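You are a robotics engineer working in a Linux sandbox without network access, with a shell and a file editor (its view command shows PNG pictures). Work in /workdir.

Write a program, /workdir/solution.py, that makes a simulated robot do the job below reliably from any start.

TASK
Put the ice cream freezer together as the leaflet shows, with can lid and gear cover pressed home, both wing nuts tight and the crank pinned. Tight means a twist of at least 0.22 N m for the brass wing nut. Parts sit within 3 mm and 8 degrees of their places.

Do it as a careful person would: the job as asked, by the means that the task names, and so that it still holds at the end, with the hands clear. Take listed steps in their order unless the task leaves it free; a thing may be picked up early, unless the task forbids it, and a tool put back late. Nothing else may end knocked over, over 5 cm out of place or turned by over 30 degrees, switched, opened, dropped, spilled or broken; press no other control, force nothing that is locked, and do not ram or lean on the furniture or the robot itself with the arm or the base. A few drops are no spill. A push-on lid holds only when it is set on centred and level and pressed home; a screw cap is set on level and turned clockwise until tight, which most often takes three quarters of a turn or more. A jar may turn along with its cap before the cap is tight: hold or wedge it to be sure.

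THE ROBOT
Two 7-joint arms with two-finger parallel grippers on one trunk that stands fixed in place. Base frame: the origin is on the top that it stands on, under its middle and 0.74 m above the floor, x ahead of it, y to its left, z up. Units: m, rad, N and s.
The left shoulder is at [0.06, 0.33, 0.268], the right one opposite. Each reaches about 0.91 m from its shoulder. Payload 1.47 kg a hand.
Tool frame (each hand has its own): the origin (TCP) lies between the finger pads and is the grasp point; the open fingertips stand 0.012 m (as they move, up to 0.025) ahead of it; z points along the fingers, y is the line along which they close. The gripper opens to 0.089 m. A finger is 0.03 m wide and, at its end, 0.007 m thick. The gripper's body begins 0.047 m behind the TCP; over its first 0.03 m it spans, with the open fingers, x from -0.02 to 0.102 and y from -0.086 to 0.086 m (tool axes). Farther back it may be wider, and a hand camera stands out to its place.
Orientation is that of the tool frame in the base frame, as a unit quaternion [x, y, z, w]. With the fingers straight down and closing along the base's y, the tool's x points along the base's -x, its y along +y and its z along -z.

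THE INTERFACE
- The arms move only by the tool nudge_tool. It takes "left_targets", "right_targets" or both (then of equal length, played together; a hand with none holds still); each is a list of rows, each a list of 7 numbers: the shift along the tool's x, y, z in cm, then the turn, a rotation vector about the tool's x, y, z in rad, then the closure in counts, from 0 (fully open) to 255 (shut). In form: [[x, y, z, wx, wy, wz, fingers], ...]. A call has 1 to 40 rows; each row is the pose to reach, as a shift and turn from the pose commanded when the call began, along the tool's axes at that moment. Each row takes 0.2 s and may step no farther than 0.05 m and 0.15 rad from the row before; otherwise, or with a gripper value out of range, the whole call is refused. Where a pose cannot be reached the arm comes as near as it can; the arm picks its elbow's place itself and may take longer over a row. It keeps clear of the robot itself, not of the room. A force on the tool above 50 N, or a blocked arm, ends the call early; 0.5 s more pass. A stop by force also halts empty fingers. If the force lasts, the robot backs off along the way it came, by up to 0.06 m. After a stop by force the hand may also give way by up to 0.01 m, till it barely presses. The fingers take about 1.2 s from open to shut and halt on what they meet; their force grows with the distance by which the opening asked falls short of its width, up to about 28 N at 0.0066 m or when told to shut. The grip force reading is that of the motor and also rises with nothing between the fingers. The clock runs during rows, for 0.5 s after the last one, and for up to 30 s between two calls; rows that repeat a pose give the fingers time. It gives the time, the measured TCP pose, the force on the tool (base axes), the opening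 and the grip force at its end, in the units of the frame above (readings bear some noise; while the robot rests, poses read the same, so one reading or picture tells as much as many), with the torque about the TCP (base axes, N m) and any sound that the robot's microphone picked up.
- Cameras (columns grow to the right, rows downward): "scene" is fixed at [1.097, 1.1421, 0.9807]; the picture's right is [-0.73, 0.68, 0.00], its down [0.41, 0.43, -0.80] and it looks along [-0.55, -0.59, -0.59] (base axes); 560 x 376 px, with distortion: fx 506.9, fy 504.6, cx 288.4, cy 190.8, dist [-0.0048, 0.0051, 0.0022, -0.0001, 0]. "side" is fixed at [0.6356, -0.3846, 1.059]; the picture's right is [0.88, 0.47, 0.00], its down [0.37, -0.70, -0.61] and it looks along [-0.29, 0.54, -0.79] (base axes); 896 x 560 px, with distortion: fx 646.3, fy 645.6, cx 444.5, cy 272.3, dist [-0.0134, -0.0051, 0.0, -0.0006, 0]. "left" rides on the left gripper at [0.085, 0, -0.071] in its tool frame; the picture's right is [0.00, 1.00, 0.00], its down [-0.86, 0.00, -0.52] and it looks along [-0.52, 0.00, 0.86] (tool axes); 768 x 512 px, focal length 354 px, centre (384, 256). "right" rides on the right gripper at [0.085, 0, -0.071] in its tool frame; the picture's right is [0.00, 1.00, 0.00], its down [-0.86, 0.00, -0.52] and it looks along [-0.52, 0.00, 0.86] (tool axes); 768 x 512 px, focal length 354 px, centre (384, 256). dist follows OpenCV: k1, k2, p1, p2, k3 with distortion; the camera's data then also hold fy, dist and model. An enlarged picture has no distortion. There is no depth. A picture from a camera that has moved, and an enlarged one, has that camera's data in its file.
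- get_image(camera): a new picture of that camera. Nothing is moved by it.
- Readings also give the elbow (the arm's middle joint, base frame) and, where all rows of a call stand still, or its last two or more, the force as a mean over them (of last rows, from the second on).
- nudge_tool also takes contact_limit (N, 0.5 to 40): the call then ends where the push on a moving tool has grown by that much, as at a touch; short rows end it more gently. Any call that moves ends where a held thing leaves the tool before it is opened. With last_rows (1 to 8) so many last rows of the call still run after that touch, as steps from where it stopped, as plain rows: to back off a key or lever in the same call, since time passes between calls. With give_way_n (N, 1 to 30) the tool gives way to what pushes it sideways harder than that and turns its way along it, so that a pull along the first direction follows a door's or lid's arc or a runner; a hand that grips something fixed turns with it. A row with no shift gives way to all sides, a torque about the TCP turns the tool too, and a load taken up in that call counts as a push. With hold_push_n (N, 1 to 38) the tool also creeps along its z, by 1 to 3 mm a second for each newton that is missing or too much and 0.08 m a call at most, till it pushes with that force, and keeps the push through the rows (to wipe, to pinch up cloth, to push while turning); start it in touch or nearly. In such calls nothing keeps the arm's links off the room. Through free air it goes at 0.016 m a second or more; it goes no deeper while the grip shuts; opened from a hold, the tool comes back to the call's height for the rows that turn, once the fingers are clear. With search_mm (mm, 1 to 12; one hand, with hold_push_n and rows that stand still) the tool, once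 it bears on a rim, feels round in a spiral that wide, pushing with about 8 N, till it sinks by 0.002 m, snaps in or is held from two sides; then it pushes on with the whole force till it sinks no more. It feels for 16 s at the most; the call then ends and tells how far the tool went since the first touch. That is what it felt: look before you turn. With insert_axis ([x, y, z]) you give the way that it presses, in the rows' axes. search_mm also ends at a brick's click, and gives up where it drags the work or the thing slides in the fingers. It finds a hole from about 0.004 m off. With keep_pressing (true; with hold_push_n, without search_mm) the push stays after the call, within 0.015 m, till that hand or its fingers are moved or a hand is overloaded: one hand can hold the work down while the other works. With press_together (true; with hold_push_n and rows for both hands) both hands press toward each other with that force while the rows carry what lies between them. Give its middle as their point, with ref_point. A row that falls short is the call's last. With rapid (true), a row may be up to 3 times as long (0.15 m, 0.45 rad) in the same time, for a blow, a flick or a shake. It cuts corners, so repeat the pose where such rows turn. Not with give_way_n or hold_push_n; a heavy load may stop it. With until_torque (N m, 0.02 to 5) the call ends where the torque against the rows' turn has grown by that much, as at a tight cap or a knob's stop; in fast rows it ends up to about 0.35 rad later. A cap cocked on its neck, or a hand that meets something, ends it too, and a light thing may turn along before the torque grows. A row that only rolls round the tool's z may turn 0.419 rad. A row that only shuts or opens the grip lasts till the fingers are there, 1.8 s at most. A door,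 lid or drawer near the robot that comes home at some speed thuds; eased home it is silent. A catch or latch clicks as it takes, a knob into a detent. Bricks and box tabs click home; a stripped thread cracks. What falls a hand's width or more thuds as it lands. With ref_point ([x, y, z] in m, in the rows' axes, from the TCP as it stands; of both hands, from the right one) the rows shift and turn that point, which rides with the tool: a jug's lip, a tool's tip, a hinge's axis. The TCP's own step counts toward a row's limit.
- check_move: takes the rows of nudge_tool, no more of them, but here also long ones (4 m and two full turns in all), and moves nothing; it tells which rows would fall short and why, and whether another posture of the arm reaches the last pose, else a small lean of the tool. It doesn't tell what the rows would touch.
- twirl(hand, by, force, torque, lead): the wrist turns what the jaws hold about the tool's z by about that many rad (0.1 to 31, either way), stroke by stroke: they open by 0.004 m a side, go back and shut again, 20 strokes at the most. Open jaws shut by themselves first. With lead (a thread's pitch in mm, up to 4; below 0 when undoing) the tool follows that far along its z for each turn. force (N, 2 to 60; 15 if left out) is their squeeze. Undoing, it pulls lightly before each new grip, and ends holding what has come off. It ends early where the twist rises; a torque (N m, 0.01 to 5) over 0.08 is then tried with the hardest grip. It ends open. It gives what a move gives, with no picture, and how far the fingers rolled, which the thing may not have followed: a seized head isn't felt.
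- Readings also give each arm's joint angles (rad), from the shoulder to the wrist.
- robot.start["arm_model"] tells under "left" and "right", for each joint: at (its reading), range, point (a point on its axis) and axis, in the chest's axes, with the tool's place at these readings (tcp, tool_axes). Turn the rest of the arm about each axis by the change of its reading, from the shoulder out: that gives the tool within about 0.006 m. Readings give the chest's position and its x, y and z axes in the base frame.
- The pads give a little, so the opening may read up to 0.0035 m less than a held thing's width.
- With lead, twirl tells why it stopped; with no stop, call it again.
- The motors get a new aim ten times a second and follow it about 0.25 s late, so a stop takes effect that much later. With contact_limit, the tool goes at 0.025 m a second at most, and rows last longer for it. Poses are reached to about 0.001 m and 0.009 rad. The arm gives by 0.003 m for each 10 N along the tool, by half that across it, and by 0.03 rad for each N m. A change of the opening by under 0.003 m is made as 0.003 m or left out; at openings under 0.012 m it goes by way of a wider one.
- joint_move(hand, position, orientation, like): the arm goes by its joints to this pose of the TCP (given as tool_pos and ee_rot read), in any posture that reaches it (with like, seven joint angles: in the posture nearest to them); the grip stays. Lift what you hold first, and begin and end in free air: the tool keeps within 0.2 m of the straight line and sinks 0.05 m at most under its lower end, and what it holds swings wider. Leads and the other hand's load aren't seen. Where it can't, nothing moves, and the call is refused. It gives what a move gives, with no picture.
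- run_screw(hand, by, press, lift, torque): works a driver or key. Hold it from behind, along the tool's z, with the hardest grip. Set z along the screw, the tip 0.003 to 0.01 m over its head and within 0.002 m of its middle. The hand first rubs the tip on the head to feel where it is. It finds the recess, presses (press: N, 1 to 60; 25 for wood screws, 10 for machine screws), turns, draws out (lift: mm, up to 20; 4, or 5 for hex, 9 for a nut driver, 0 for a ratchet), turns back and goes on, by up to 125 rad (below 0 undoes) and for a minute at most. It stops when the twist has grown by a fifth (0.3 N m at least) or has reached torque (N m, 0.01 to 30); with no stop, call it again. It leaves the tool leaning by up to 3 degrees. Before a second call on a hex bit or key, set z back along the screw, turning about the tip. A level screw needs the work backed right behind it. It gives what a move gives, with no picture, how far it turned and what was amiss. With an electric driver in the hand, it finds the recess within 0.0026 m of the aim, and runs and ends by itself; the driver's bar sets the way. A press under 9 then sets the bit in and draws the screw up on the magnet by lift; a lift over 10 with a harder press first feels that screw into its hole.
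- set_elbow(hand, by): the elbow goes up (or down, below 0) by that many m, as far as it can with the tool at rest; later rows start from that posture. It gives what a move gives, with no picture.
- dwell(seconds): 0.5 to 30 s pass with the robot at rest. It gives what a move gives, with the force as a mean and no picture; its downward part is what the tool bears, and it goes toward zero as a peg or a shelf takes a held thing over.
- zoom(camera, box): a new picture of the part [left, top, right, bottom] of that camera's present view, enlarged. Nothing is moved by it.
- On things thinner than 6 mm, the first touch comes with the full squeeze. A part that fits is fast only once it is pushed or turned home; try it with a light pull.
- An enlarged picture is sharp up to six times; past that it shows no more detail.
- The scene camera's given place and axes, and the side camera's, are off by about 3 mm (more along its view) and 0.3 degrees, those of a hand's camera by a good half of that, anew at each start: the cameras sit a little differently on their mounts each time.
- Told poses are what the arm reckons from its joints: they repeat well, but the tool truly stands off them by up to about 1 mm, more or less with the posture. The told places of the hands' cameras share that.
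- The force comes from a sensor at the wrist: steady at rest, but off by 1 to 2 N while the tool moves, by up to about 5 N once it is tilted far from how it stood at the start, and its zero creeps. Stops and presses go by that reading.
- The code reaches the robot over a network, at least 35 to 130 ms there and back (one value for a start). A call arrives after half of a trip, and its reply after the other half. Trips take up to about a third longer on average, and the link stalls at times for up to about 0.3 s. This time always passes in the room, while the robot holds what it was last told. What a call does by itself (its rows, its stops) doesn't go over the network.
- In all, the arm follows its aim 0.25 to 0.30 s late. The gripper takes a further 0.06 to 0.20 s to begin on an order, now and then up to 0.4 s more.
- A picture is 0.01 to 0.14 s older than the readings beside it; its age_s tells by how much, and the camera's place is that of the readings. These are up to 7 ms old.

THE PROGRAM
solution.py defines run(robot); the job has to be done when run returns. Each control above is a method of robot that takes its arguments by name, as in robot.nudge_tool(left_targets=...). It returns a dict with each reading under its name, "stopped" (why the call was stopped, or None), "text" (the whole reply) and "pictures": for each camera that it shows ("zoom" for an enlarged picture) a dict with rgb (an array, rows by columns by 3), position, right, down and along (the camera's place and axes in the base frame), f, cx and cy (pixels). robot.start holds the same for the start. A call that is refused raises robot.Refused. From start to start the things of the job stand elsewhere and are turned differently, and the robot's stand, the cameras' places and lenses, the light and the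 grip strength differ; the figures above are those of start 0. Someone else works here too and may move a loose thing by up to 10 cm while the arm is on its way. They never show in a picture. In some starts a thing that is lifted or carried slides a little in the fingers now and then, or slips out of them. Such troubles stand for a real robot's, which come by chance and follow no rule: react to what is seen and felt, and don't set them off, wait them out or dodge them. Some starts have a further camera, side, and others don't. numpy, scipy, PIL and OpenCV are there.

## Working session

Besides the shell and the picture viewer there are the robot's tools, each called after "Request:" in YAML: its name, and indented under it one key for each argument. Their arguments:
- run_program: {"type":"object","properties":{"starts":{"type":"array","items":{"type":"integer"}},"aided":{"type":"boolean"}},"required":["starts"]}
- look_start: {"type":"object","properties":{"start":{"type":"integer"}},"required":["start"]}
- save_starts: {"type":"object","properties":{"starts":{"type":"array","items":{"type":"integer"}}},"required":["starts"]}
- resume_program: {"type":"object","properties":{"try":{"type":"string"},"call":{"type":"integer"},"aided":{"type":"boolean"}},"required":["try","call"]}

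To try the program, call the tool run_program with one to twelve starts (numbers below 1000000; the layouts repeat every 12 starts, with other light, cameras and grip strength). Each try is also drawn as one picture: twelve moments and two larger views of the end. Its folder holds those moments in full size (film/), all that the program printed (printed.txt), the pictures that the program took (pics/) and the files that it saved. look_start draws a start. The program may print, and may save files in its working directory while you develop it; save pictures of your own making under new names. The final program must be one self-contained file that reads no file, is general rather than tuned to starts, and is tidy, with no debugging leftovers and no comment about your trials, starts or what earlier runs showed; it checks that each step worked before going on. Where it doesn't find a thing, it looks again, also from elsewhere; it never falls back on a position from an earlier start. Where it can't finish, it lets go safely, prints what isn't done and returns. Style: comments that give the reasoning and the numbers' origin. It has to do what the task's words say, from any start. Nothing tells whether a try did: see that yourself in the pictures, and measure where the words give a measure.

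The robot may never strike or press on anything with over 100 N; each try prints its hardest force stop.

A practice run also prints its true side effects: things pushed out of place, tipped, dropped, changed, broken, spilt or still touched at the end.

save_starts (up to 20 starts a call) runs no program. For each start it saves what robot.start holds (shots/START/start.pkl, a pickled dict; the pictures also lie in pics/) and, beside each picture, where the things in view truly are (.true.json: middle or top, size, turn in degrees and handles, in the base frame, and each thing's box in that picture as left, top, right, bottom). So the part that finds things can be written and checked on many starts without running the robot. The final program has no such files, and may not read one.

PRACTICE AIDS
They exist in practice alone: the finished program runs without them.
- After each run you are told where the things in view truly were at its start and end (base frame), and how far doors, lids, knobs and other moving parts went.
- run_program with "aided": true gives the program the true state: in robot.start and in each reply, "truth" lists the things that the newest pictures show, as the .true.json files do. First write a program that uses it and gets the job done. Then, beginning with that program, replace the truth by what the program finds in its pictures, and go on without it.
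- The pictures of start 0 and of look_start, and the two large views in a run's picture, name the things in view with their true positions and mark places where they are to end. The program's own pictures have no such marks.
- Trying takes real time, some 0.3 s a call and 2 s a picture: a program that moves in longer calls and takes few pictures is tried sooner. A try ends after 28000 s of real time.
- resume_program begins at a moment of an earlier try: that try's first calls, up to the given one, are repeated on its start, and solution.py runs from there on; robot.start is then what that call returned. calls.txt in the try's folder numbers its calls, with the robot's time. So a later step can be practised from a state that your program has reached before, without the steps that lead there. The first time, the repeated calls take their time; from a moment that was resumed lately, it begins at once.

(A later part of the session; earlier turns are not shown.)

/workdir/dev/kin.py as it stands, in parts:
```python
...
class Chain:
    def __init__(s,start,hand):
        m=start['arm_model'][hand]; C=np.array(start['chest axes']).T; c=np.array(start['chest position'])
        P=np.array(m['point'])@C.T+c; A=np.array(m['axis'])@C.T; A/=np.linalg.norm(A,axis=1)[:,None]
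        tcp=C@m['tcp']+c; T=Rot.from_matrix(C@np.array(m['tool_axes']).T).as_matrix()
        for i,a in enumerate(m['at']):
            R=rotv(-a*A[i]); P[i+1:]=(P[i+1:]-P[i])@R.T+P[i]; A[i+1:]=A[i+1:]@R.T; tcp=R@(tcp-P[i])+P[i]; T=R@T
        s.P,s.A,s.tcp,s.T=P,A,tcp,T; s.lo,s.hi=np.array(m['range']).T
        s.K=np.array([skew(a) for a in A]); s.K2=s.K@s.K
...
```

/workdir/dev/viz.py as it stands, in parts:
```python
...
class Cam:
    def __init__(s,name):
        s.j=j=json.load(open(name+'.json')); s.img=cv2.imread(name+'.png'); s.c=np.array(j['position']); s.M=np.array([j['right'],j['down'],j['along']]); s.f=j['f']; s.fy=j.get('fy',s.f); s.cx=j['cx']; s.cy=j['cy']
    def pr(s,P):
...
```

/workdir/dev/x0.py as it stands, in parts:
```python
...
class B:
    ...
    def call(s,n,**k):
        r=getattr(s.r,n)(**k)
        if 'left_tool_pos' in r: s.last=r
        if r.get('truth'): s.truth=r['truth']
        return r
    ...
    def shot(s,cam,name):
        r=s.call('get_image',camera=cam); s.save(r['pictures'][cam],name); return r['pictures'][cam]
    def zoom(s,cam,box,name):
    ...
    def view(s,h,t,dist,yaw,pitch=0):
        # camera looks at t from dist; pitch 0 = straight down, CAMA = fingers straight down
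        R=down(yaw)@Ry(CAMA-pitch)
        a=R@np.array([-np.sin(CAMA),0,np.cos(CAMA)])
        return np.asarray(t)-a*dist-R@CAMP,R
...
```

View /tmp/a.png

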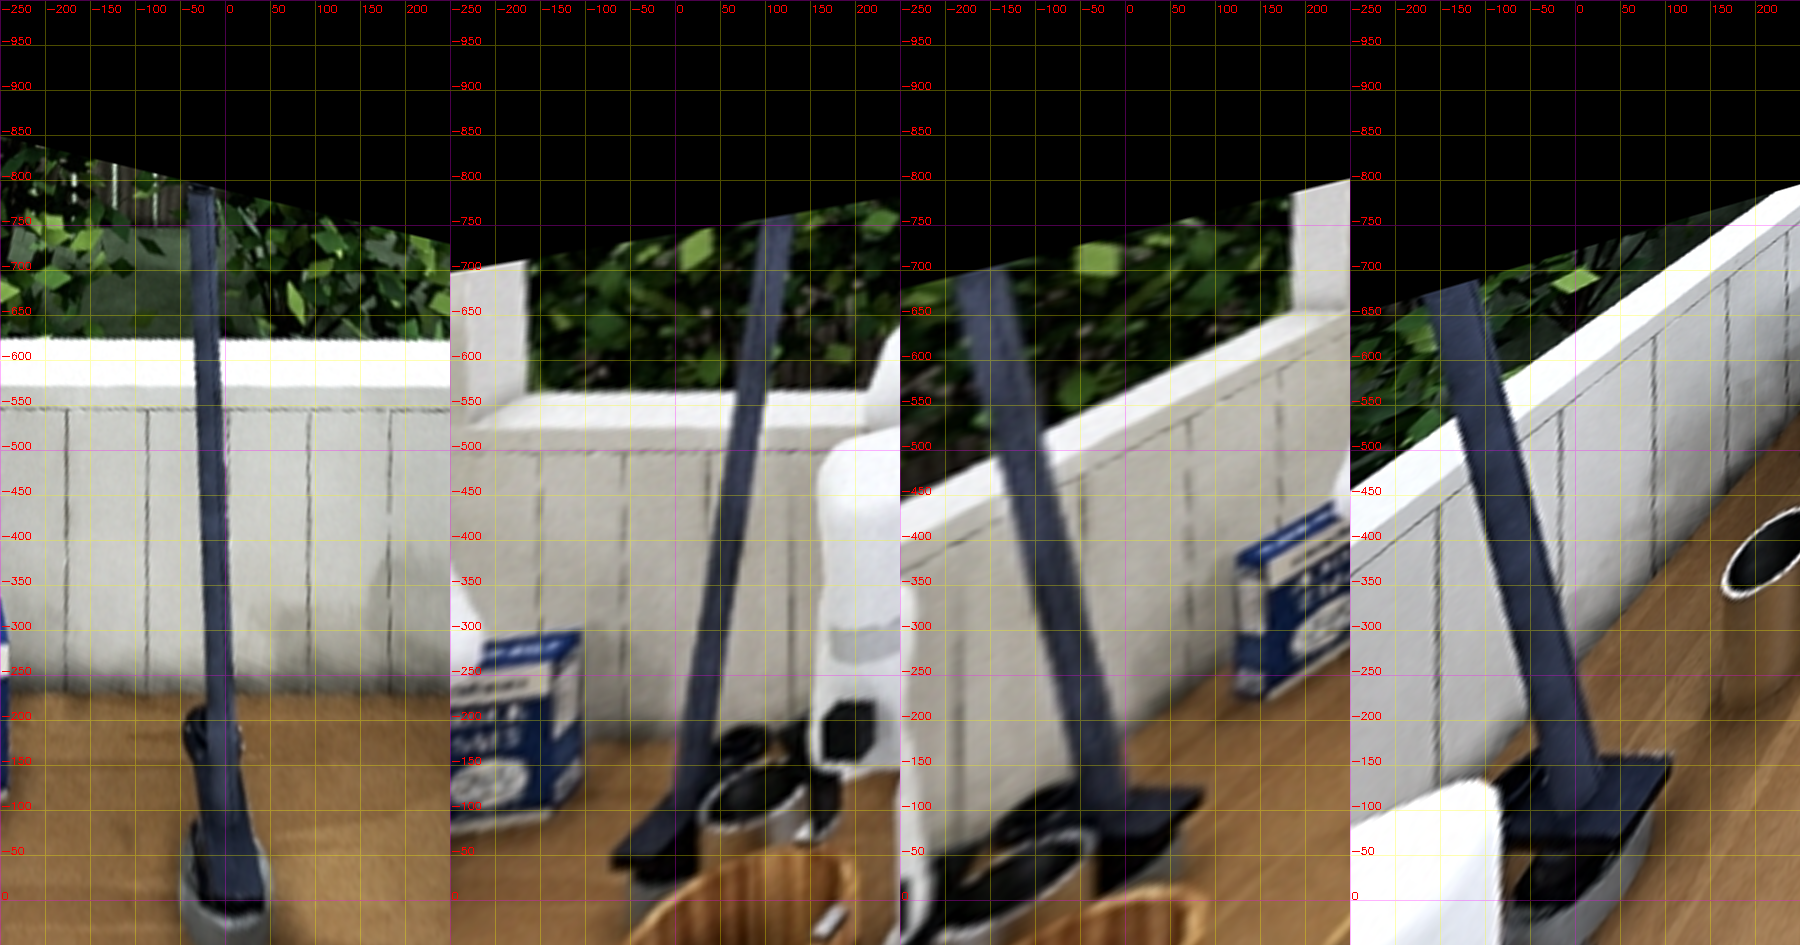

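```bash
mkdir -p /workdir/src; cd /workdir; cat > src/a_geom.py <<'E'
import math

import cv2
import numpy as np
from scipy.spatial import cKDTree
from scipy.spatial.transform import Rotation

MM = 1e-3
DEG = math.pi / 180
EX, EY, EZ = np.eye(3)


class Trouble(Exception):
    """A step did not come out as it should."""


# ---------------------------------------------------------------------------
# Poses: 4 x 4 matrices, in m and rad
# ---------------------------------------------------------------------------

def move(x=0.0, y=0.0, z=0.0):
    T = np.eye(4)
    T[:3, 3] = x, y, z
    return T


def turn(vector):
    T = np.eye(4)
    T[:3, :3] = Rotation.from_rotvec(vector).as_matrix()
    return T


def inv(T):
    out = np.eye(4)
    out[:3, :3] = T[:3, :3].T
    out[:3, 3] = -T[:3, :3].T @ T[:3, 3]
    return out


def apply(T, points):
    return np.asarray(points) @ T[:3, :3].T + T[:3, 3]


def rotvec(T):
    return Rotation.from_matrix(T[:3, :3]).as_rotvec()


def norm(v):
    return np.linalg.norm(v, axis=-1)


def unit(v):
    return v / (norm(v)[..., None] + 1e-12)


def heading(v):
    return math.atan2(v[1], v[0])


def wrap(angle, period=2 * math.pi):
    return (angle + period / 2) % period - period / 2


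def between(A, B, share):
    """The pose that share of the straight way from A to B."""
    T = A @ turn(rotvec(inv(A) @ B) * share)
    T[:3, 3] = A[:3, 3] + share * (B[:3, 3] - A[:3, 3])
    return T


def displaced(T, step, pivot):
    """T shifted by step[:3] and turned by step[3:] about the point pivot."""
    return move(*(pivot + step[:3])) @ turn(step[3:]) @ move(*-pivot) @ T


# ---------------------------------------------------------------------------
# Shapes: triangle meshes, built from outlines in mm
# ---------------------------------------------------------------------------

def skin(rings):
    """Triangles that join each closed ring of corners to the next."""
    a, d = rings[:-1], rings[1:]
    b, c = np.roll(a, -1, 1), np.roll(d, -1, 1)
    faces = np.concatenate([np.stack([a, b, c], 2), np.stack([a, c, d], 2)]).reshape(-1, 3, 3)
    area = np.cross(faces[:, 1] - faces[:, 0], faces[:, 2] - faces[:, 0])
    outward = np.einsum('ij,ij', area, faces[:, 0]) > 0
    return faces[norm(area) > 1e-9][:, ::1 if outward else -1] * MM


def lathe(profile, sides=40):
    """A closed (radius, z) outline swept round z."""
    r, z = np.array(list(profile) + [profile[0]], float).T
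    a = (np.arange(sides) + .5) * 2 * math.pi / sides
    return skin(np.stack([np.outer(r, np.cos(a)), np.outer(r, np.sin(a)), np.outer(z, a * 0 + 1)], 2))


def rod(radius, z0, z1, sides=24):
    return lathe([(0, z0), (radius, z0), (radius, z1), (0, z1)], sides)


def prism(outline, z0, z1):
    """A convex (x, y) outline drawn out along z."""
    rim = np.array(outline, float)
    hub = rim * 0 + rim.mean(0)
    return skin(np.array([np.c_[xy, np.full(len(xy), z)] for xy, z in ((hub, z0), (rim, z0), (rim, z1), (hub, z1))]))


def box(x0, x1, y0, y1, z0, z1):
    return prism([(x0, y0), (x1, y0), (x1, y1), (x0, y1)], z0, z1)


def put(faces, x=0, y=0, z=0, about=EZ, by=0):
    """The faces turned by so many degrees, then shifted by so many mm."""
    return apply(move(x * MM, y * MM, z * MM) @ turn(about * by * DEG), faces)


def scatter(faces, spacing):
    """Points all over the faces, about spacing apart, and the face of each."""
    points, owners = [], []
    for k, face in enumerate(faces):
        # Rows fan out from the corner opposite the shortest side.
        first = np.argmin(norm(np.roll(face, -1, 0) - np.roll(face, -2, 0)))
        a, b, c = np.roll(face, -first, 0)
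        u = np.linspace(0, 1, int(max(norm(b - a), norm(c - a)) / spacing * 1.5) + 2)[:, None, None]
        v = np.linspace(0, 1, int(norm(c - b) / spacing * 1.5) + 2)[None, :, None]
        points.append((a + u * (b - a + v * (c - b))).reshape(-1, 3))
        owners.append(np.full(len(points[-1]), k))
    points, owners = np.concatenate(points), np.concatenate(owners)
    keep = np.unique(np.floor(points / spacing + .37).astype(int), axis=0, return_index=True)[1]
    return points[keep], owners[keep]


class Shape:
    """A rigid thing made of (colour, faces) pieces, with the edges a camera may see."""

    def __init__(self, *pieces, spacing=3 * MM):
        self.faces = np.concatenate([faces for _, faces in pieces])
        self.colours = np.concatenate([[colour] * len(faces) for colour, faces in pieces])
        self.normals = unit(np.cross(self.faces[:, 1] - self.faces[:, 0], self.faces[:, 2] - self.faces[:, 0]))
        corners = self.faces.reshape(-1, 3)
        self.middle = (corners.min(0) + corners.max(0)) / 2
        self.radius = norm(corners - self.middle).max()
        self.spacing, self._cloud = spacing, None
        edges, first = [], 0
        for _, faces in pieces:
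            sides = {}
            for k, face in enumerate(np.round(faces * 1e7).astype(int).tolist(), first):
                for i in range(3):
                    sides.setdefault(tuple(sorted((tuple(face[i]), tuple(face[i - 1])))), []).append((k, i))
            edges += [(*pair[0], pair[1][0]) for pair in sides.values() if len(pair) == 2]
            first += len(faces)
        k, i, other = np.array(edges).T
        bend = np.einsum('ij,ij->i', self.normals[k], self.normals[other])
        k, i, other, bend = (x[bend < .9999] for x in (k, i, other, bend))
        self.ends = np.stack([self.faces[k, i], self.faces[k, i - 1]], 1)
        self.sides = np.stack([self.normals[k], self.normals[other]], 1)
        self.sharp = bend < math.cos(32 * DEG)

    def cloud(self):
        """Points on the surface and the face of each."""
        if self._cloud is None:
            self._cloud = scatter(self.faces, self.spacing)
        return self._cloud


def hidden(points, eye, faces):
    """Which points lie behind a face, seen from eye (all in one frame)."""
    a, b, c = (faces[:, i] - eye for i in range(3))
    volume = np.einsum('ij,ij->i', a, np.cross(b, c))
    front = volume < -1e-15
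    rays = (points - eye).astype(np.float32)
    # Each ray as a mix of the three rays to a face's corners: all shares are
    # positive where it passes through the face, and their sum tells the depth.
    shares = [rays @ (np.cross(p[front], q[front]) / volume[front, None]).T.astype(np.float32)
              for p, q in ((b, c), (c, a), (a, b))]
    inside = (shares[0] > -1e-5) & (shares[1] > -1e-5) & (shares[2] > -1e-5)
    return (inside & (sum(shares) > 1 + .4 * MM / norm(rays)[:, None])).any(1)
E
cat > src/c_vision.py <<'E'


# ---------------------------------------------------------------------------
# Vision: the edges of a shape are laid onto the edges in a picture
# ---------------------------------------------------------------------------

class View:
    """A picture with its camera's pose (x right, y down, z along)."""

    def __init__(self, picture, correction=np.eye(4)):
        told = np.eye(4)
        axes = np.array([picture['right'], picture['down'], picture['along']]).T
        told[:3, :3] = Rotation.from_matrix(axes).as_matrix()
        told[:3, 3] = picture['position']
        self.pose = told @ correction
        self.eye = self.pose[:3, 3]
        self.f = picture['f']
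        self.centre = np.array([picture['cx'], picture['cy']]) - .5
        self.rgb = np.asarray(picture['rgb'])[..., :3]
        self.size = np.array(self.rgb.shape[1::-1])
        # The root evens out the contrast of dark and bright paint.
        self.tone = np.sqrt(self.rgb.astype(np.float32) + 8) * 16
        self.blockers = []
        self._slopes = {}

    def depth(self, points):
        return (points - self.eye) @ self.pose[:3, 2]

    def project(self, points):
        p = (points - self.eye) @ self.pose[:3, :3]
        return self.centre + self.f * p[..., :2] / np.maximum(p[..., 2:], 1e-3)

    def ray(self, pixels):
        p = (np.asarray(pixels, float) - self.centre) / self.f
        return np.concatenate([p, np.ones_like(p[..., :1])], -1) @ self.pose[:3, :3].T

    def inside(self, pixels, rim=2):
        return ((pixels >= rim) & (pixels <= self.size - 1 - rim)).all(-1)

    def sees(self, points, others=()):
        """Which points are in the picture and not behind a blocker or one of others."""
        seen = self.inside(self.project(points)) & (self.depth(points) > .02)
        for shape, T in [*others, *self.blockers]:
            if seen.any():
                back = inv(T)
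                seen[seen] = ~hidden(apply(back, points[seen]), apply(back, self.eye), shape.faces)
        return seen

    def slopes(self, blur):
        """The colour slopes along u and v after a blur of so many pixels, scaled to the height of a step."""
        blur = round(1.4 ** round(math.log(max(blur, 1), 1.4)), 2)
        if blur not in self._slopes:
            soft = cv2.GaussianBlur(self.tone, (0, 0), blur)
            gain = math.hypot(blur, .8) * 2.5 / 8
            self._slopes[blur] = [cv2.Sobel(soft, -1, *order, scale=gain) for order in ((1, 0), (0, 1))]
        return self._slopes[blur]

    def contrast(self, pixels, normals, blur):
        """The colour step across normals at pixels, less half of that along them."""
        u, v = (np.ascontiguousarray(pixels[..., i], np.float32) for i in (0, 1))
        du, dv = (cv2.remap(s, u, v, cv2.INTER_LINEAR) for s in self.slopes(blur))
        nu, nv = normals[..., :1].astype(np.float32), normals[..., 1:].astype(np.float32)
        return np.maximum(norm(du * nu + dv * nv) - .5 * norm(du * nv - dv * nu), 0)


def outline(shape, T, view, count):
    """About count points on the shape's visible edges and the edges' directions, in its own frame."""
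    eye = apply(inv(T), view.eye)
    facing = np.einsum('ijk,ik->ij', shape.sides, eye - shape.ends[:, 0]) > 0
    ends = shape.ends[(facing[:, 0] != facing[:, 1]) | (facing.any(1) & shape.sharp)]
    ends = ends[(view.depth(apply(T, ends)) > .02).all(1)]
    if not len(ends):
        return np.zeros((0, 3)), np.zeros((0, 3))
    pixels = view.project(apply(T, ends))
    run = np.r_[0, np.cumsum(norm(pixels[:, 1] - pixels[:, 0]) + 1e-6)]
    at = np.arange(1, run[-1], max(2.5, run[-1] / (8 * count)))
    k = np.searchsorted(run, at) - 1
    along = ends[k, 1] - ends[k, 0]
    points = ends[k, 0] + along * ((at - run[k]) / (run[k + 1] - run[k]))[:, None]
    k = np.flatnonzero(view.inside(view.project(apply(T, points))))
    k = k[::max(1, len(k) // (2 * count))]
    k = k[view.sees(apply(T, points[k]), [(shape, T)])]
    return points[k], unit(along[k])


class Edges:
    """A shape's edge points as one view shows them at the pose T."""

    def __init__(self, view, T, points, along, pivot):
        self.view = view
        self.points = apply(T, points)
        self.pixels = view.project(self.points)
        tangent = unit(view.project(apply(T, points + along * 1e-4)) - self.pixels)
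        self.normals = tangent[:, ::-1] * (1, -1)
        self.scale = view.f / view.depth(self.points)
        # Pixels across the edge for each m of shift and each rad of turn about pivot.
        lean = -np.einsum('ij,ij->i', self.normals, self.pixels - view.centre) / view.f
        way = np.c_[self.normals, lean] @ view.pose[:3, :3].T * self.scale[:, None]
        self.jacobian = np.c_[way, np.cross(self.points - pivot, way)]

    def score(self, steps, pivot, blur):
        """For each trial step, the sum over the points of how clear an edge lies under them (0 to 1)."""
        k = slice(None, None, max(1, len(self.points) // 150))
        turns = Rotation.from_rotvec(steps[:, 3:]).as_matrix()
        points = (self.points[k] - pivot) @ turns.transpose(0, 2, 1) + (pivot + steps[:, None, :3])
        step = self.view.contrast(self.view.project(points), self.normals[k], blur)
        return (step / (step + 25)).mean(1) * len(self.points)

    def nearest(self, reach, blur):
        """For each point, the offset in pixels of the best edge within reach, and its contrast."""
        offsets = np.linspace(-1, 1, 25) * reach
        step = self.view.contrast(self.pixels[:, None] + offsets[:, None] * self.normals[:, None],
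                                  self.normals[:, None], blur)
        left, mid, right = step[:, :-2], step[:, 1:-1], step[:, 2:]
        merit = ((mid > left) & (mid >= right)) * mid / (mid + 25) * (1 - .7 * (offsets[1:-1] / reach) ** 2)
        i, k = np.arange(len(step)), merit.argmax(1)
        left, mid, right = left[i, k], mid[i, k], right[i, k]
        fine = np.clip(.5 * (right - left) / np.maximum(2 * mid - left - right, 1e-6), -.5, .5)
        return offsets[k + 1] + fine * reach / 12, mid * (merit[i, k] > 0)


def fit(shape, guess, views, spread, axes=np.eye(3), pivot=None, count=250):
    """Refine a shape's pose; returns it and the share of its edge points that lie on edges.

    spread tells how far off the guess may be: three shifts along axes and three turns
    about them at pivot (a point of the shape). Trial poses are drawn in ever narrower
    clouds to get near, then robust least squares settle on the nearest edges.
    """
    rng = np.random.default_rng(0)
    pivot = apply(guess, shape.middle if pivot is None else pivot)
    basis = np.kron(np.eye(2), axes) * np.asarray(spread)
    state = np.zeros(6)

    def pose():
        return displaced(guess, basis @ state, pivot)

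    def trace():
        found = [(view, outline(shape, pose(), view, count)) for view in views]
        return [(view, line) for view, line in found if len(line[0]) > 8]

    def edges(lines):
        return [Edges(view, pose(), *line, pivot + (basis @ state)[:3]) for view, line in lines]

    lines = trace()
    if not lines:
        return guess, 0.0
    cloud = np.eye(6)
    for _ in range(7):
        now = edges(lines)
        widths = [np.median(norm(e.jacobian @ basis @ cloud)) for e in now]
        if max(widths) < 1.5:
            break
        trials = rng.normal(size=(900, 6)) @ cloud.T * rng.choice([.5, 1, 1.5], (900, 1))
        trials[0] = 0
        score = sum(e.score(trials @ basis.T, pivot + (basis @ state)[:3], min(width / 4, 8))
                    for e, width in zip(now, widths)) / sum(len(e.points) for e in now)
        best = trials[np.argsort(.001 * norm(state + trials) ** 2 - score)[:30]]
        state = state + best[:8].mean(0)
        cloud = np.linalg.cholesky(.7 * np.cov(best.T) + .12 * cloud @ cloud.T + 1e-12 * np.eye(6))
    for reach in (8, 6, 4, 3, 2.5, 2.5):
        if reach in (8, 3):
            lines = trace()
            if not lines:
                return guess, 0.0
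        now = edges(lines)
        # Reach is meant for an enlarged picture, at some 10 pixels a mm.
        reaches = [reach * np.clip(np.median(e.scale) * MM / 10, .45, 1) for e in now]
        found = [e.nearest(r, max(1, r / 4)) for e, r in zip(now, reaches)]
        offset, contrast = (np.concatenate(x) for x in zip(*found))
        width = np.concatenate([np.full(len(e.points), r / 3) for e, r in zip(now, reaches)])
        A = np.concatenate([e.jacobian for e in now]) @ basis
        step = np.zeros(6)
        for _ in range(5):
            # Neighbouring points err together, so ten of them count as one.
            weight = contrast / (contrast + 25) / (1 + ((offset - A @ step) / width) ** 2) ** 2 / width ** 2 / 10
            step = np.linalg.solve((A.T * weight) @ A + np.eye(6), (A.T * weight) @ offset - state)
        state = state + step
    return pose(), float(np.mean((contrast > 10) & (np.abs(offset - A @ step) < 2.2 * width)))
E
cat > /tmp/g.py <<'E'
import sys; sys.path.insert(0,'/workdir/dev')
from viz import *
c=Cam('/workdir/runs/005_start0/fing0'); a=(255*(c.img/255.)**.5).astype(np.uint8)
o=cv2.resize(a[290:512,:300],None,fx=3,fy=3,interpolation=cv2.INTER_CUBIC)
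c=Cam('/workdir/runs/005_start0/fing200'); a=(255*(c.img/255.)**.5).astype(np.uint8)
o2=cv2.resize(a[270:492,230:530],None,fx=3,fy=3,interpolation=cv2.INTER_CUBIC)
cv2.imwrite('/tmp/a.png',np.hstack([o,o2]))
E
python3 /tmp/g.py
```

```text
(no output)
```

View /tmp/a.png

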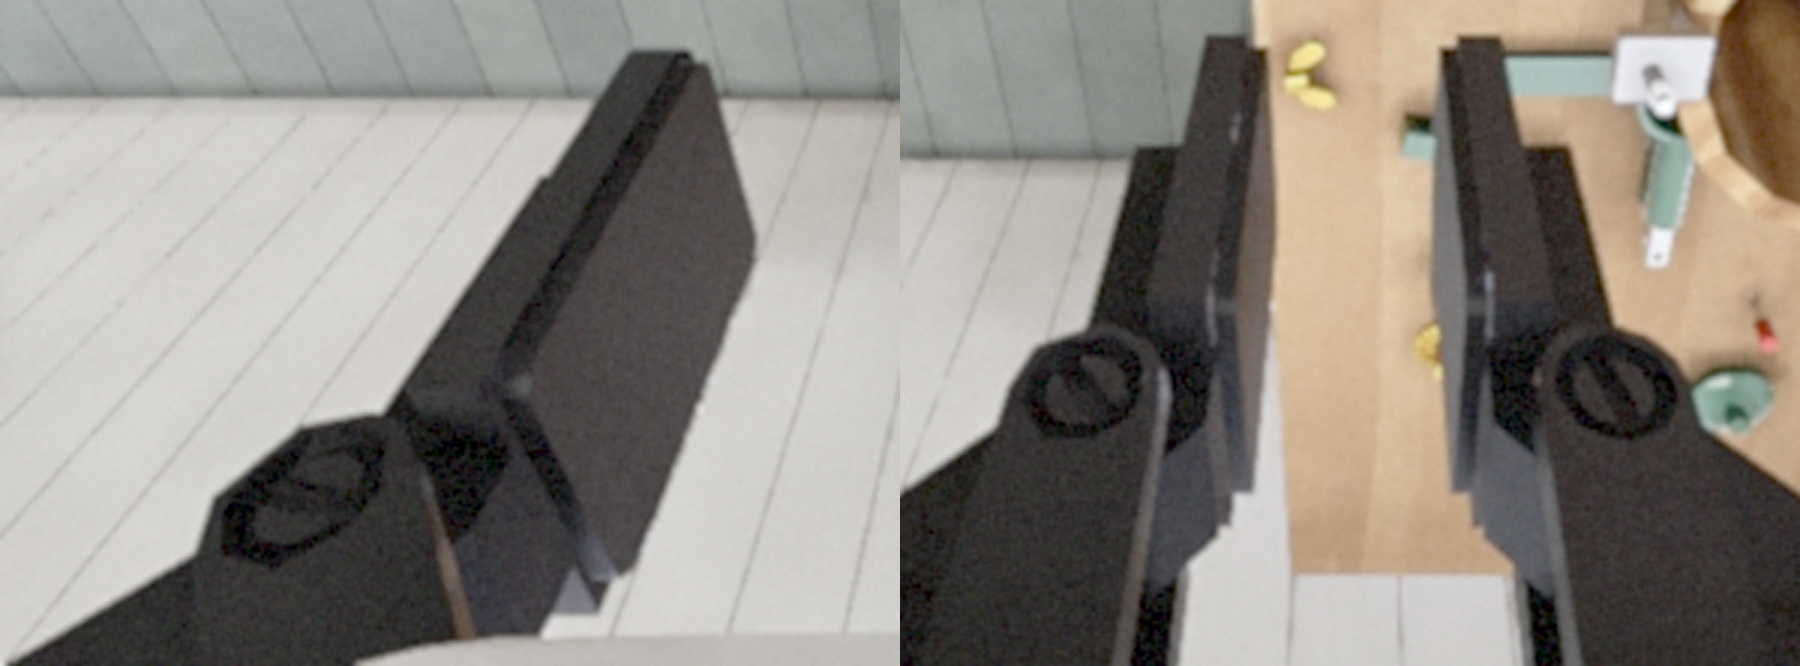

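```bash
cd /workdir; cat > dev/ba.py <<'E'
import sys,json,pickle,glob,os
import numpy as np, cv2
np.set_printoptions(precision=3,suppress=True,linewidth=170)
def load(*names):
    for n in names: exec(compile(open('/workdir/src/'+n+'.py').read(),n,'exec'),globals())
load('a_geom','c_vision')
def pic(name):
    j=json.load(open(name+'.json')); j['rgb']=cv2.imread(name+'.png')[...,::-1].copy(); return j
def outline_idx(shape,T,view,count):
    eye = apply(inv(T), view.eye)
    facing = np.einsum('ijk,ik->ij', shape.sides, eye - shape.ends[:, 0]) > 0
    idx=np.flatnonzero((facing[:, 0] != facing[:, 1]) | (facing.any(1) & shape.sharp))
    idx=idx[(view.depth(apply(T, shape.ends[idx])) > .02).all(1)]; ends=shape.ends[idx]
    pixels = view.project(apply(T, ends)); run = np.r_[0, np.cumsum(norm(pixels[:, 1] - pixels[:, 0]) + 1e-6)]
    at = np.arange(1, run[-1], max(2., run[-1] / (6 * count))); k = np.searchsorted(run, at) - 1
    t=((at - run[k]) / (run[k + 1] - run[k])); P=ends[k,0]+(ends[k,1]-ends[k,0])*t[:,None]
    m=np.flatnonzero(view.inside(view.project(apply(T,P)))); m=m[::max(1,len(m)//(2*count))]; m=m[view.sees(apply(T,P[m]),[(shape,T)])]
    return idx[k[m]],t[m]
def ba(builders,dims,free,obs,poses,cams,psig,csig=(.002,.003),reaches=(8,6,4,3,2.5,2,2),count=300,minc=10,verbose=True):
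    """obs: (pic, camkey, builder key, pose key, blockers)"""
    p0={k:v.copy() for k,v in poses.items()}; d0=dict(dims)
    ix={}; n=0
    for k in cams: ix['c',k]=n; n+=6
    for k in poses: ix['p',k]=n; n+=6
    for k in free: ix['d',k]=n; n+=1
    views=[View(o[0]) for o in obs]; told=[v.pose.copy() for v in views]
    for reach in reaches:
        S={k:b(dims) for k,b in builders.items()}; D={}
        for k,b in builders.items():
            for f in free:
                s=b({**dims,f:dims[f]+.01})
                if s.ends.shape!=S[k].ends.shape: print('topology',f); continue
                d=(s.ends-S[k].ends)/.01
                if np.abs(d).max()>1e-9: D[k,f]=d
        H=np.zeros((n,n)); g=np.zeros(n); stats=[]
        for o,v,t0 in zip(obs,views,told):
            v.pose=t0@cams[o[1]]; v.eye=v.pose[:3,3]; v.blockers=o[4] if len(o)>4 else []; s=S[o[2]]; T=poses[o[3]]
            k,t=outline_idx(s,T,v,count)
            if len(k)<5: stats.append((0,0)); continue
            al=s.ends[k,1]-s.ends[k,0]; e=Edges(v,T,s.ends[k,0]+al*t[:,None],unit(al),T[:3,3])
            off,con=e.nearest(reach,max(1,reach/4)); way=e.jacobian[:,:3]
            A=np.zeros((len(k),n)); i=ix['p',o[3]]; A[:,i:i+6]=e.jacobian
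            i=ix['c',o[1]]; Rc=v.pose[:3,:3]; A[:,i:i+3]=-way@Rc; A[:,i+3:i+6]=-np.cross(e.points-v.eye,way)@Rc
            for f in free:
                if (o[2],f) in D: d=D[o[2],f][k]; A[:,ix['d',f]]=np.einsum('ij,ij->i',way@T[:3,:3],d[:,0]+(d[:,1]-d[:,0])*t[:,None])
            w=(con>minc)*con/(con+25)/(1+(off/(reach/2.5))**2)**2/(reach/3)**2/10
            H+=(A.T*w)@A; g+=(A.T*w)@off; ok=(con>minc)&(abs(off)<1.5); stats.append((ok.mean(),np.sqrt((off[ok]**2).mean()) if ok.any() else 0))
        for k in cams:
            i=ix['c',k]; s=np.repeat(csig,3); H[range(i,i+6),range(i,i+6)]+=1/s**2; g[i:i+6]-=np.r_[cams[k][:3,3],rotvec(cams[k])]/s**2
        for k in poses:
            i=ix['p',k]; s=np.array(psig(k)); H[range(i,i+6),range(i,i+6)]+=1/s**2; g[i:i+6]-=np.r_[poses[k][:3,3]-p0[k][:3,3],rotvec(poses[k]@inv(p0[k]))]/s**2
        for k in free: i=ix['d',k]; H[i,i]+=1/2.**2; g[i]-=(dims[k]-d0[k])/2.**2
        x=np.linalg.solve(H,g)
        for k in cams: i=ix['c',k]; cams[k]=cams[k]@move(*x[i:i+3])@turn(x[i+3:i+6])
        for k in poses: i=ix['p',k]; poses[k]=displaced(poses[k],x[i:i+6],poses[k][:3,3])
        for k in free: dims[k]+=x[ix['d',k]]
    C=np.sqrt(np.diag(np.linalg.inv(H)))
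    if verbose: print(' '.join(f'{k}={dims[k]:.2f}({C[ix["d",k]]:.2f})' for k in free)); print('inliers',np.array(stats)[:24,0].round(2),'rms',np.mean(np.array(stats)[:,1]).round(2))
    return views
def overlay(view,items,sc=1,count=900,gamma=1):
    im=cv2.resize((255*(view.rgb[...,::-1]/255.)**gamma).astype(np.uint8),None,fx=sc,fy=sc,interpolation=cv2.INTER_CUBIC)
    for s,T in items:
        P,_=outline(s,T,view,count)
        for u in (view.project(apply(T,P))+.5)*sc-.5: cv2.circle(im,(int(round(u[0]*8)),int(round(u[1]*8))),5,(255,0,255),-1,cv2.LINE_AA,3)
    return im
def grid(ims,cols,out='/tmp/a.png',w=None):
    if w: ims=[cv2.resize(i,(w,int(i.shape[0]*w/i.shape[1])),interpolation=cv2.INTER_AREA) for i in ims]
    h=max(i.shape[0] for i in ims); w=max(i.shape[1] for i in ims); W=np.zeros((h*((len(ims)+cols-1)//cols),w*cols,3),np.uint8)
    for k,i in enumerate(ims): W[k//cols*h:k//cols*h+i.shape[0],k%cols*w:k%cols*w+i.shape[1]]=i
    cv2.imwrite(out,W)
E
cat > /tmp/g.py <<'E'
import sys; sys.path.insert(0,'/workdir/dev')
from ba import *
import ba as B
M=[];pics=[]
for s in sorted(map(int,os.listdir('shots'))):
    d=pickle.load(open(f'shots/{s}/start.pkl','rb'))
    for h in('left','right'):
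        m=d['arm_model'][h]; T=np.eye(4); T[:3,:3]=Rotation.from_quat(d[h+'_ee_rot']).as_matrix(); T[:3,3]=d[h+'_tool_pos']
        c=inv(T)@View(d['pictures'][h]).pose; M.append(np.r_[c[:3,3]*1000,np.degrees(np.arctan2(-c[0,2],c[2,2])),d[h+'_width']*1000]); pics.append((s,h,d['pictures'][h],d[h+'_width']))
print(np.mean(M,0),np.std(M,0))
a=np.radians(np.mean(M,0)[3]); MOUNT=np.eye(4); MOUNT[:3,:3]=np.array([[0,1,0],[-np.cos(a),0,-np.sin(a)],[-np.sin(a),0,np.cos(a)]]).T; MOUNT[:3,3]=np.mean(M,0)[:3]/1000
def fing(d):
    one=[box(-d['px'],d['px'],44.4,46.4,-15,d['pz']),box(-d['bx'],d['bx'],46.4,d['by'],-15,d['bz'])]
    return Shape(*[('k',put(f,by=a)) for f in one for a in(0,180)])
dims=dict(px=15,pz=12,bx=16,by=50.4,bz=13); S=fing(dims); obs=[];poses={};cams={}
for s,h,p,w in pics:
    v=View(p); T=v.pose@inv(MOUNT); T1,q=fit(S,T,[v],[.002]*3+[.002]*3,axes=T[:3,:3]); k=(s,h)
    cams[k]=inv(v.pose)@T@inv(T1)@v.pose; poses[k]=T; obs.append((p,k,'f',k))
vs=ba({'f':fing},dims,list(dims),obs,poses,cams,lambda k:[1e-7]*6,reaches=(3,3,2,2,2,1.5,1.5,1.5),minc=35)
C=np.array([np.r_[c[:3,3]*1000,rotvec(c)*1000] for c in cams.values()]); print(C.mean(0),C.std(0)); print(C[:8])
grid([overlay(vs[i],[(fing(dims),poses[obs[i][3]])],3,gamma=.6)[870:1536,300:850] for i in (0,1,5)],3)
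E
python3 /tmp/g.py
```

```text
[ 85.132  -0.03  -70.794  31.129  88.794] [0.656 0.614 0.349 0.053 0.061]
px=15.16(0.01) pz=10.11(0.09) bx=15.16(0.02) by=51.20(0.02) bz=12.15(0.17)
inliers [0.27 0.29 0.34 0.35 0.29 0.25 0.4  0.39 0.32 0.38 0.41 0.37 0.32 0.32 0.38 0.35 0.36 0.34 0.35 0.37 0.37 0.39 0.38 0.36] rms 0.33
[ 0.087  1.168  0.553 -0.162  0.053  0.034] [0.93  0.964 2.126 0.364 0.732 1.067]
[[ 0.885  3.315 -1.473 -0.752  0.511  0.595]
 [ 0.801  1.064  5.459  0.716 -0.412 -0.685]
 [ 0.036  1.819 -1.099 -0.336  0.765  1.842]
 [ 0.886  1.256  3.478  0.22   0.389  0.267]
 [ 0.406  1.081  0.551  0.017  0.656 -0.226]
 [ 0.13   0.979 -0.797 -0.253  0.253 -0.901]
 [-1.539 -0.512 -0.648  0.085  0.485  1.386]
 [-0.21   0.561 -0.045  0.139 -0.374 -0.589]]
```

View /tmp/a.png

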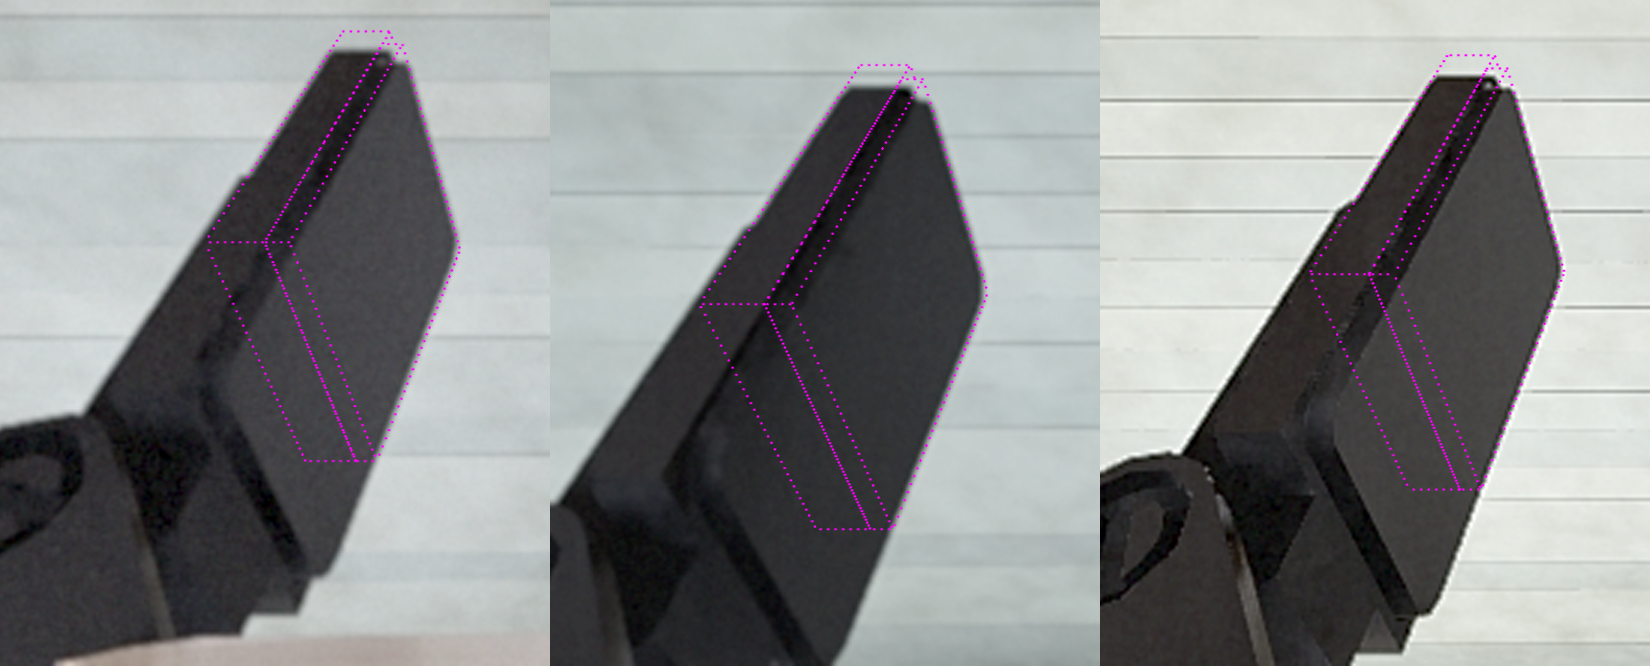

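```bash
cd /workdir; cat > /tmp/g.py <<'E'
import sys; sys.path.insert(0,'/workdir/dev')
from ba import *
for f in sorted(glob.glob('runs/006_start0/*.json')):
    j=json.load(open(f)); 
    if 'dist' in j: continue
    for h in('left','right'):
        st=j['state']; T=np.eye(4); T[:3,:3]=Rotation.from_quat(st[h+'_ee_rot']).as_matrix(); T[:3,3]=st[h+'_tool_pos']
        c=apply(inv(T),np.array(j['position']))
        if norm(c)<.13 and j.get('f',0)<1500: print(os.path.basename(f),h,(c*1000).round(2),T[:3,:3].T@j['along']*100,T[:3,:3].T@j['right']*100)
E
python3 /tmp/g.py
```

```text
arm0.json left [ 85.93   0.07 -71.05] [-51.928   0.079  85.47 ] [  0.024 100.001  -0.08 ]
arm1.json left [ 85.76   0.21 -71.23] [-51.827  -0.048  85.53 ] [  0.001 100.      0.057]
arm2.json left [ 85.83   0.21 -71.3 ] [-51.827  -0.038  85.53 ] [  0.001 100.      0.057]
arm3.json left [ 85.9    0.21 -71.24] [-51.827  -0.038  85.53 ] [  0.007 100.      0.05 ]
dash2.json right [ 85.13  -0.67 -70.69] [-51.564   0.143  85.68 ] [  0.008 100.003  -0.161]
frame1.json left [ 85.29  -1.28 -70.55] [-51.641   0.162  85.639] [ -0.034 100.001  -0.209]
frame2.json left [ 82.7    2.23 -69.12] [-52.323  -0.628  85.219] [ -0.779 100.003   0.251]
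lid0.json right [ 84.46   0.06 -71.34] [-51.551  -0.082  85.689] [  0.203 100.      0.219]
lid1.json right [ 84.48  -0.21 -70.86] [-51.566   0.003  85.686] [  0.    100.001  -0.01 ]
tub0.json left [ 85.23  -1.17 -70.22] [-51.707   0.207  85.595] [  0.233 100.001  -0.099]
tub0b.json left [ 85.32  -1.17 -70.17] [-51.741   0.177  85.575] [  0.217 100.001  -0.074]
tub1.json left [ 85.49  -0.61 -70.75] [-51.461   0.016  85.74 ] [ -0.099 100.     -0.082]
tub2.json left [ 86.06   0.65 -70.75] [-51.837  -0.132  85.519] [ -0.054 100.      0.114]
tub3b.json left [ 85.35  -0.2  -71.39] [-51.667   0.207  85.619] [ -0.062 100.     -0.289]
```

```bash
cd /workdir; cat > /tmp/g.py <<'E'
import sys; sys.path.insert(0,'/workdir/dev')
from ba import *
pics=[]
for s in sorted(map(int,os.listdir('shots'))):
    d=pickle.load(open(f'shots/{s}/start.pkl','rb'))
    for h in('left','right'): pics.append((s,h,d['pictures'][h],d[h+'_width']))
a=np.radians(31.13); MOUNT=np.eye(4); MOUNT[:3,:3]=np.array([[0,1,0],[-np.cos(a),0,-np.sin(a)],[-np.sin(a),0,np.cos(a)]]).T; MOUNT[:3,3]=(.085,0,-.071)
class Wire:
    def __init__(s,lines):
        s.ends=np.array(lines)*MM; s.sides=np.tile([EX,-EX],(len(lines),1,1)); s.sharp=np.ones(len(lines),bool); s.faces=np.zeros((0,3,3)); s.middle=np.zeros(3)
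def fing(d):
    L=[((d['a1'],44.4,-26),(d['a2'],44.4,6)),((-12,44.4,d['b1']),(12,44.4,d['b2'])),((15,47,d['c']),(15,50.5,d['c'])),((15,d['d1'],-6),(15,d['d2'],8))]
    return Wire(L+[[(x,-y,z) for x,y,z in l] for l in L])
dims=dict(a1=-15,a2=-15,b1=10.5,b2=10.5,c=10.5,d1=51.2,d2=51.2)
for rnd in range(3):
    S=fing(dims); obs=[];poses={};cams={}; Q=[]
    for s,h,p,w in pics:
        v=View(p); T=v.pose@inv(MOUNT); T1,q=fit(S,T,[v],[.0012,.0012,.0025,.002,.002,.002],axes=v.pose[:3,:3],pivot=MOUNT[:3,3]); k=(s,h); Q.append(q)
        cams[k]=inv(v.pose)@T@inv(T1)@v.pose; poses[k]=T; obs.append((p,k,'f',k))
    print(np.sort(Q)[:6])
    vs=ba({'f':fing},dims,list(dims),obs,poses,cams,lambda k:[1e-7]*6,csig=(.0013,.002),reaches=(3,3,2,2,2,1.5,1.5,1.5),minc=35)
    C=np.array([np.r_[c[:3,3]*1000,rotvec(c)*1000] for c in cams.values()]); print(C.mean(0),C.std(0))
print(C[:8])
grid([overlay(vs[i],[(fing(dims),poses[obs[i][3]])],3,gamma=.6)[870:1536,400:850] for i in (0,1,5)],3)
E
python3 /tmp/g.py
```

```text
[0.665 0.67  0.679 0.739 0.742 0.743]
a1=-14.06(0.16) a2=-14.07(0.16) b1=10.02(0.17) b2=10.10(0.17) c=10.26(0.25) d1=52.18(0.12) d2=52.12(0.12)
inliers [1.   1.   1.   1.   1.   1.   0.98 1.   1.   0.97 0.99 1.   1.   1.   0.98 1.   1.   1.   1.   1.   0.99 1.   0.97 1.  ] rms 0.3
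[ 0.065  0.061  0.046 -0.011  0.017  0.003] [0.928 0.972 2.113 0.34  0.473 0.895]
[0.795 0.816 0.824 0.844 0.856 0.877]
a1=-14.04(0.16) a2=-14.05(0.16) b1=10.02(0.17) b2=10.10(0.17) c=10.28(0.25) d1=52.20(0.12) d2=52.13(0.12)
inliers [1.   1.   1.   1.   1.   1.   0.98 1.   1.   0.97 0.99 1.   1.   1.   0.98 1.   1.   1.   1.   1.   0.99 1.   0.97 1.  ] rms 0.3
[ 0.065  0.048  0.029 -0.01   0.017  0.001] [0.928 0.971 2.113 0.34  0.47  0.895]
[0.79  0.822 0.824 0.855 0.862 0.872]
a1=-14.04(0.16) a2=-14.05(0.16) b1=10.02(0.17) b2=10.10(0.17) c=10.28(0.25) d1=52.20(0.12) d2=52.13(0.12)
inliers [1.   1.   1.   1.   1.   1.   0.98 1.   1.   0.97 0.99 1.   1.   1.   0.98 1.   1.   1.   1.   1.   0.99 1.   0.97 1.  ] rms 0.3
[ 0.065  0.047  0.029 -0.01   0.017  0.001] [0.928 0.971 2.113 0.34  0.47  0.893]
[[ 0.882  2.437 -1.786 -0.672  0.367  0.104]
 [ 0.71   0.021  4.948  0.709 -0.03  -0.839]
 [-0.012  0.691 -1.608 -0.373  0.484  1.038]
 [ 0.856  0.104  2.939  0.355  0.434  0.199]
 [ 0.443 -0.106  0.051  0.191  0.189 -0.115]
 [ 0.166 -0.188 -1.367 -0.113 -0.098 -0.604]
 [-1.512 -1.684 -1.188  0.232  0.033  1.427]
 [-0.227 -0.561 -0.58   0.322 -0.309 -0.367]]
```

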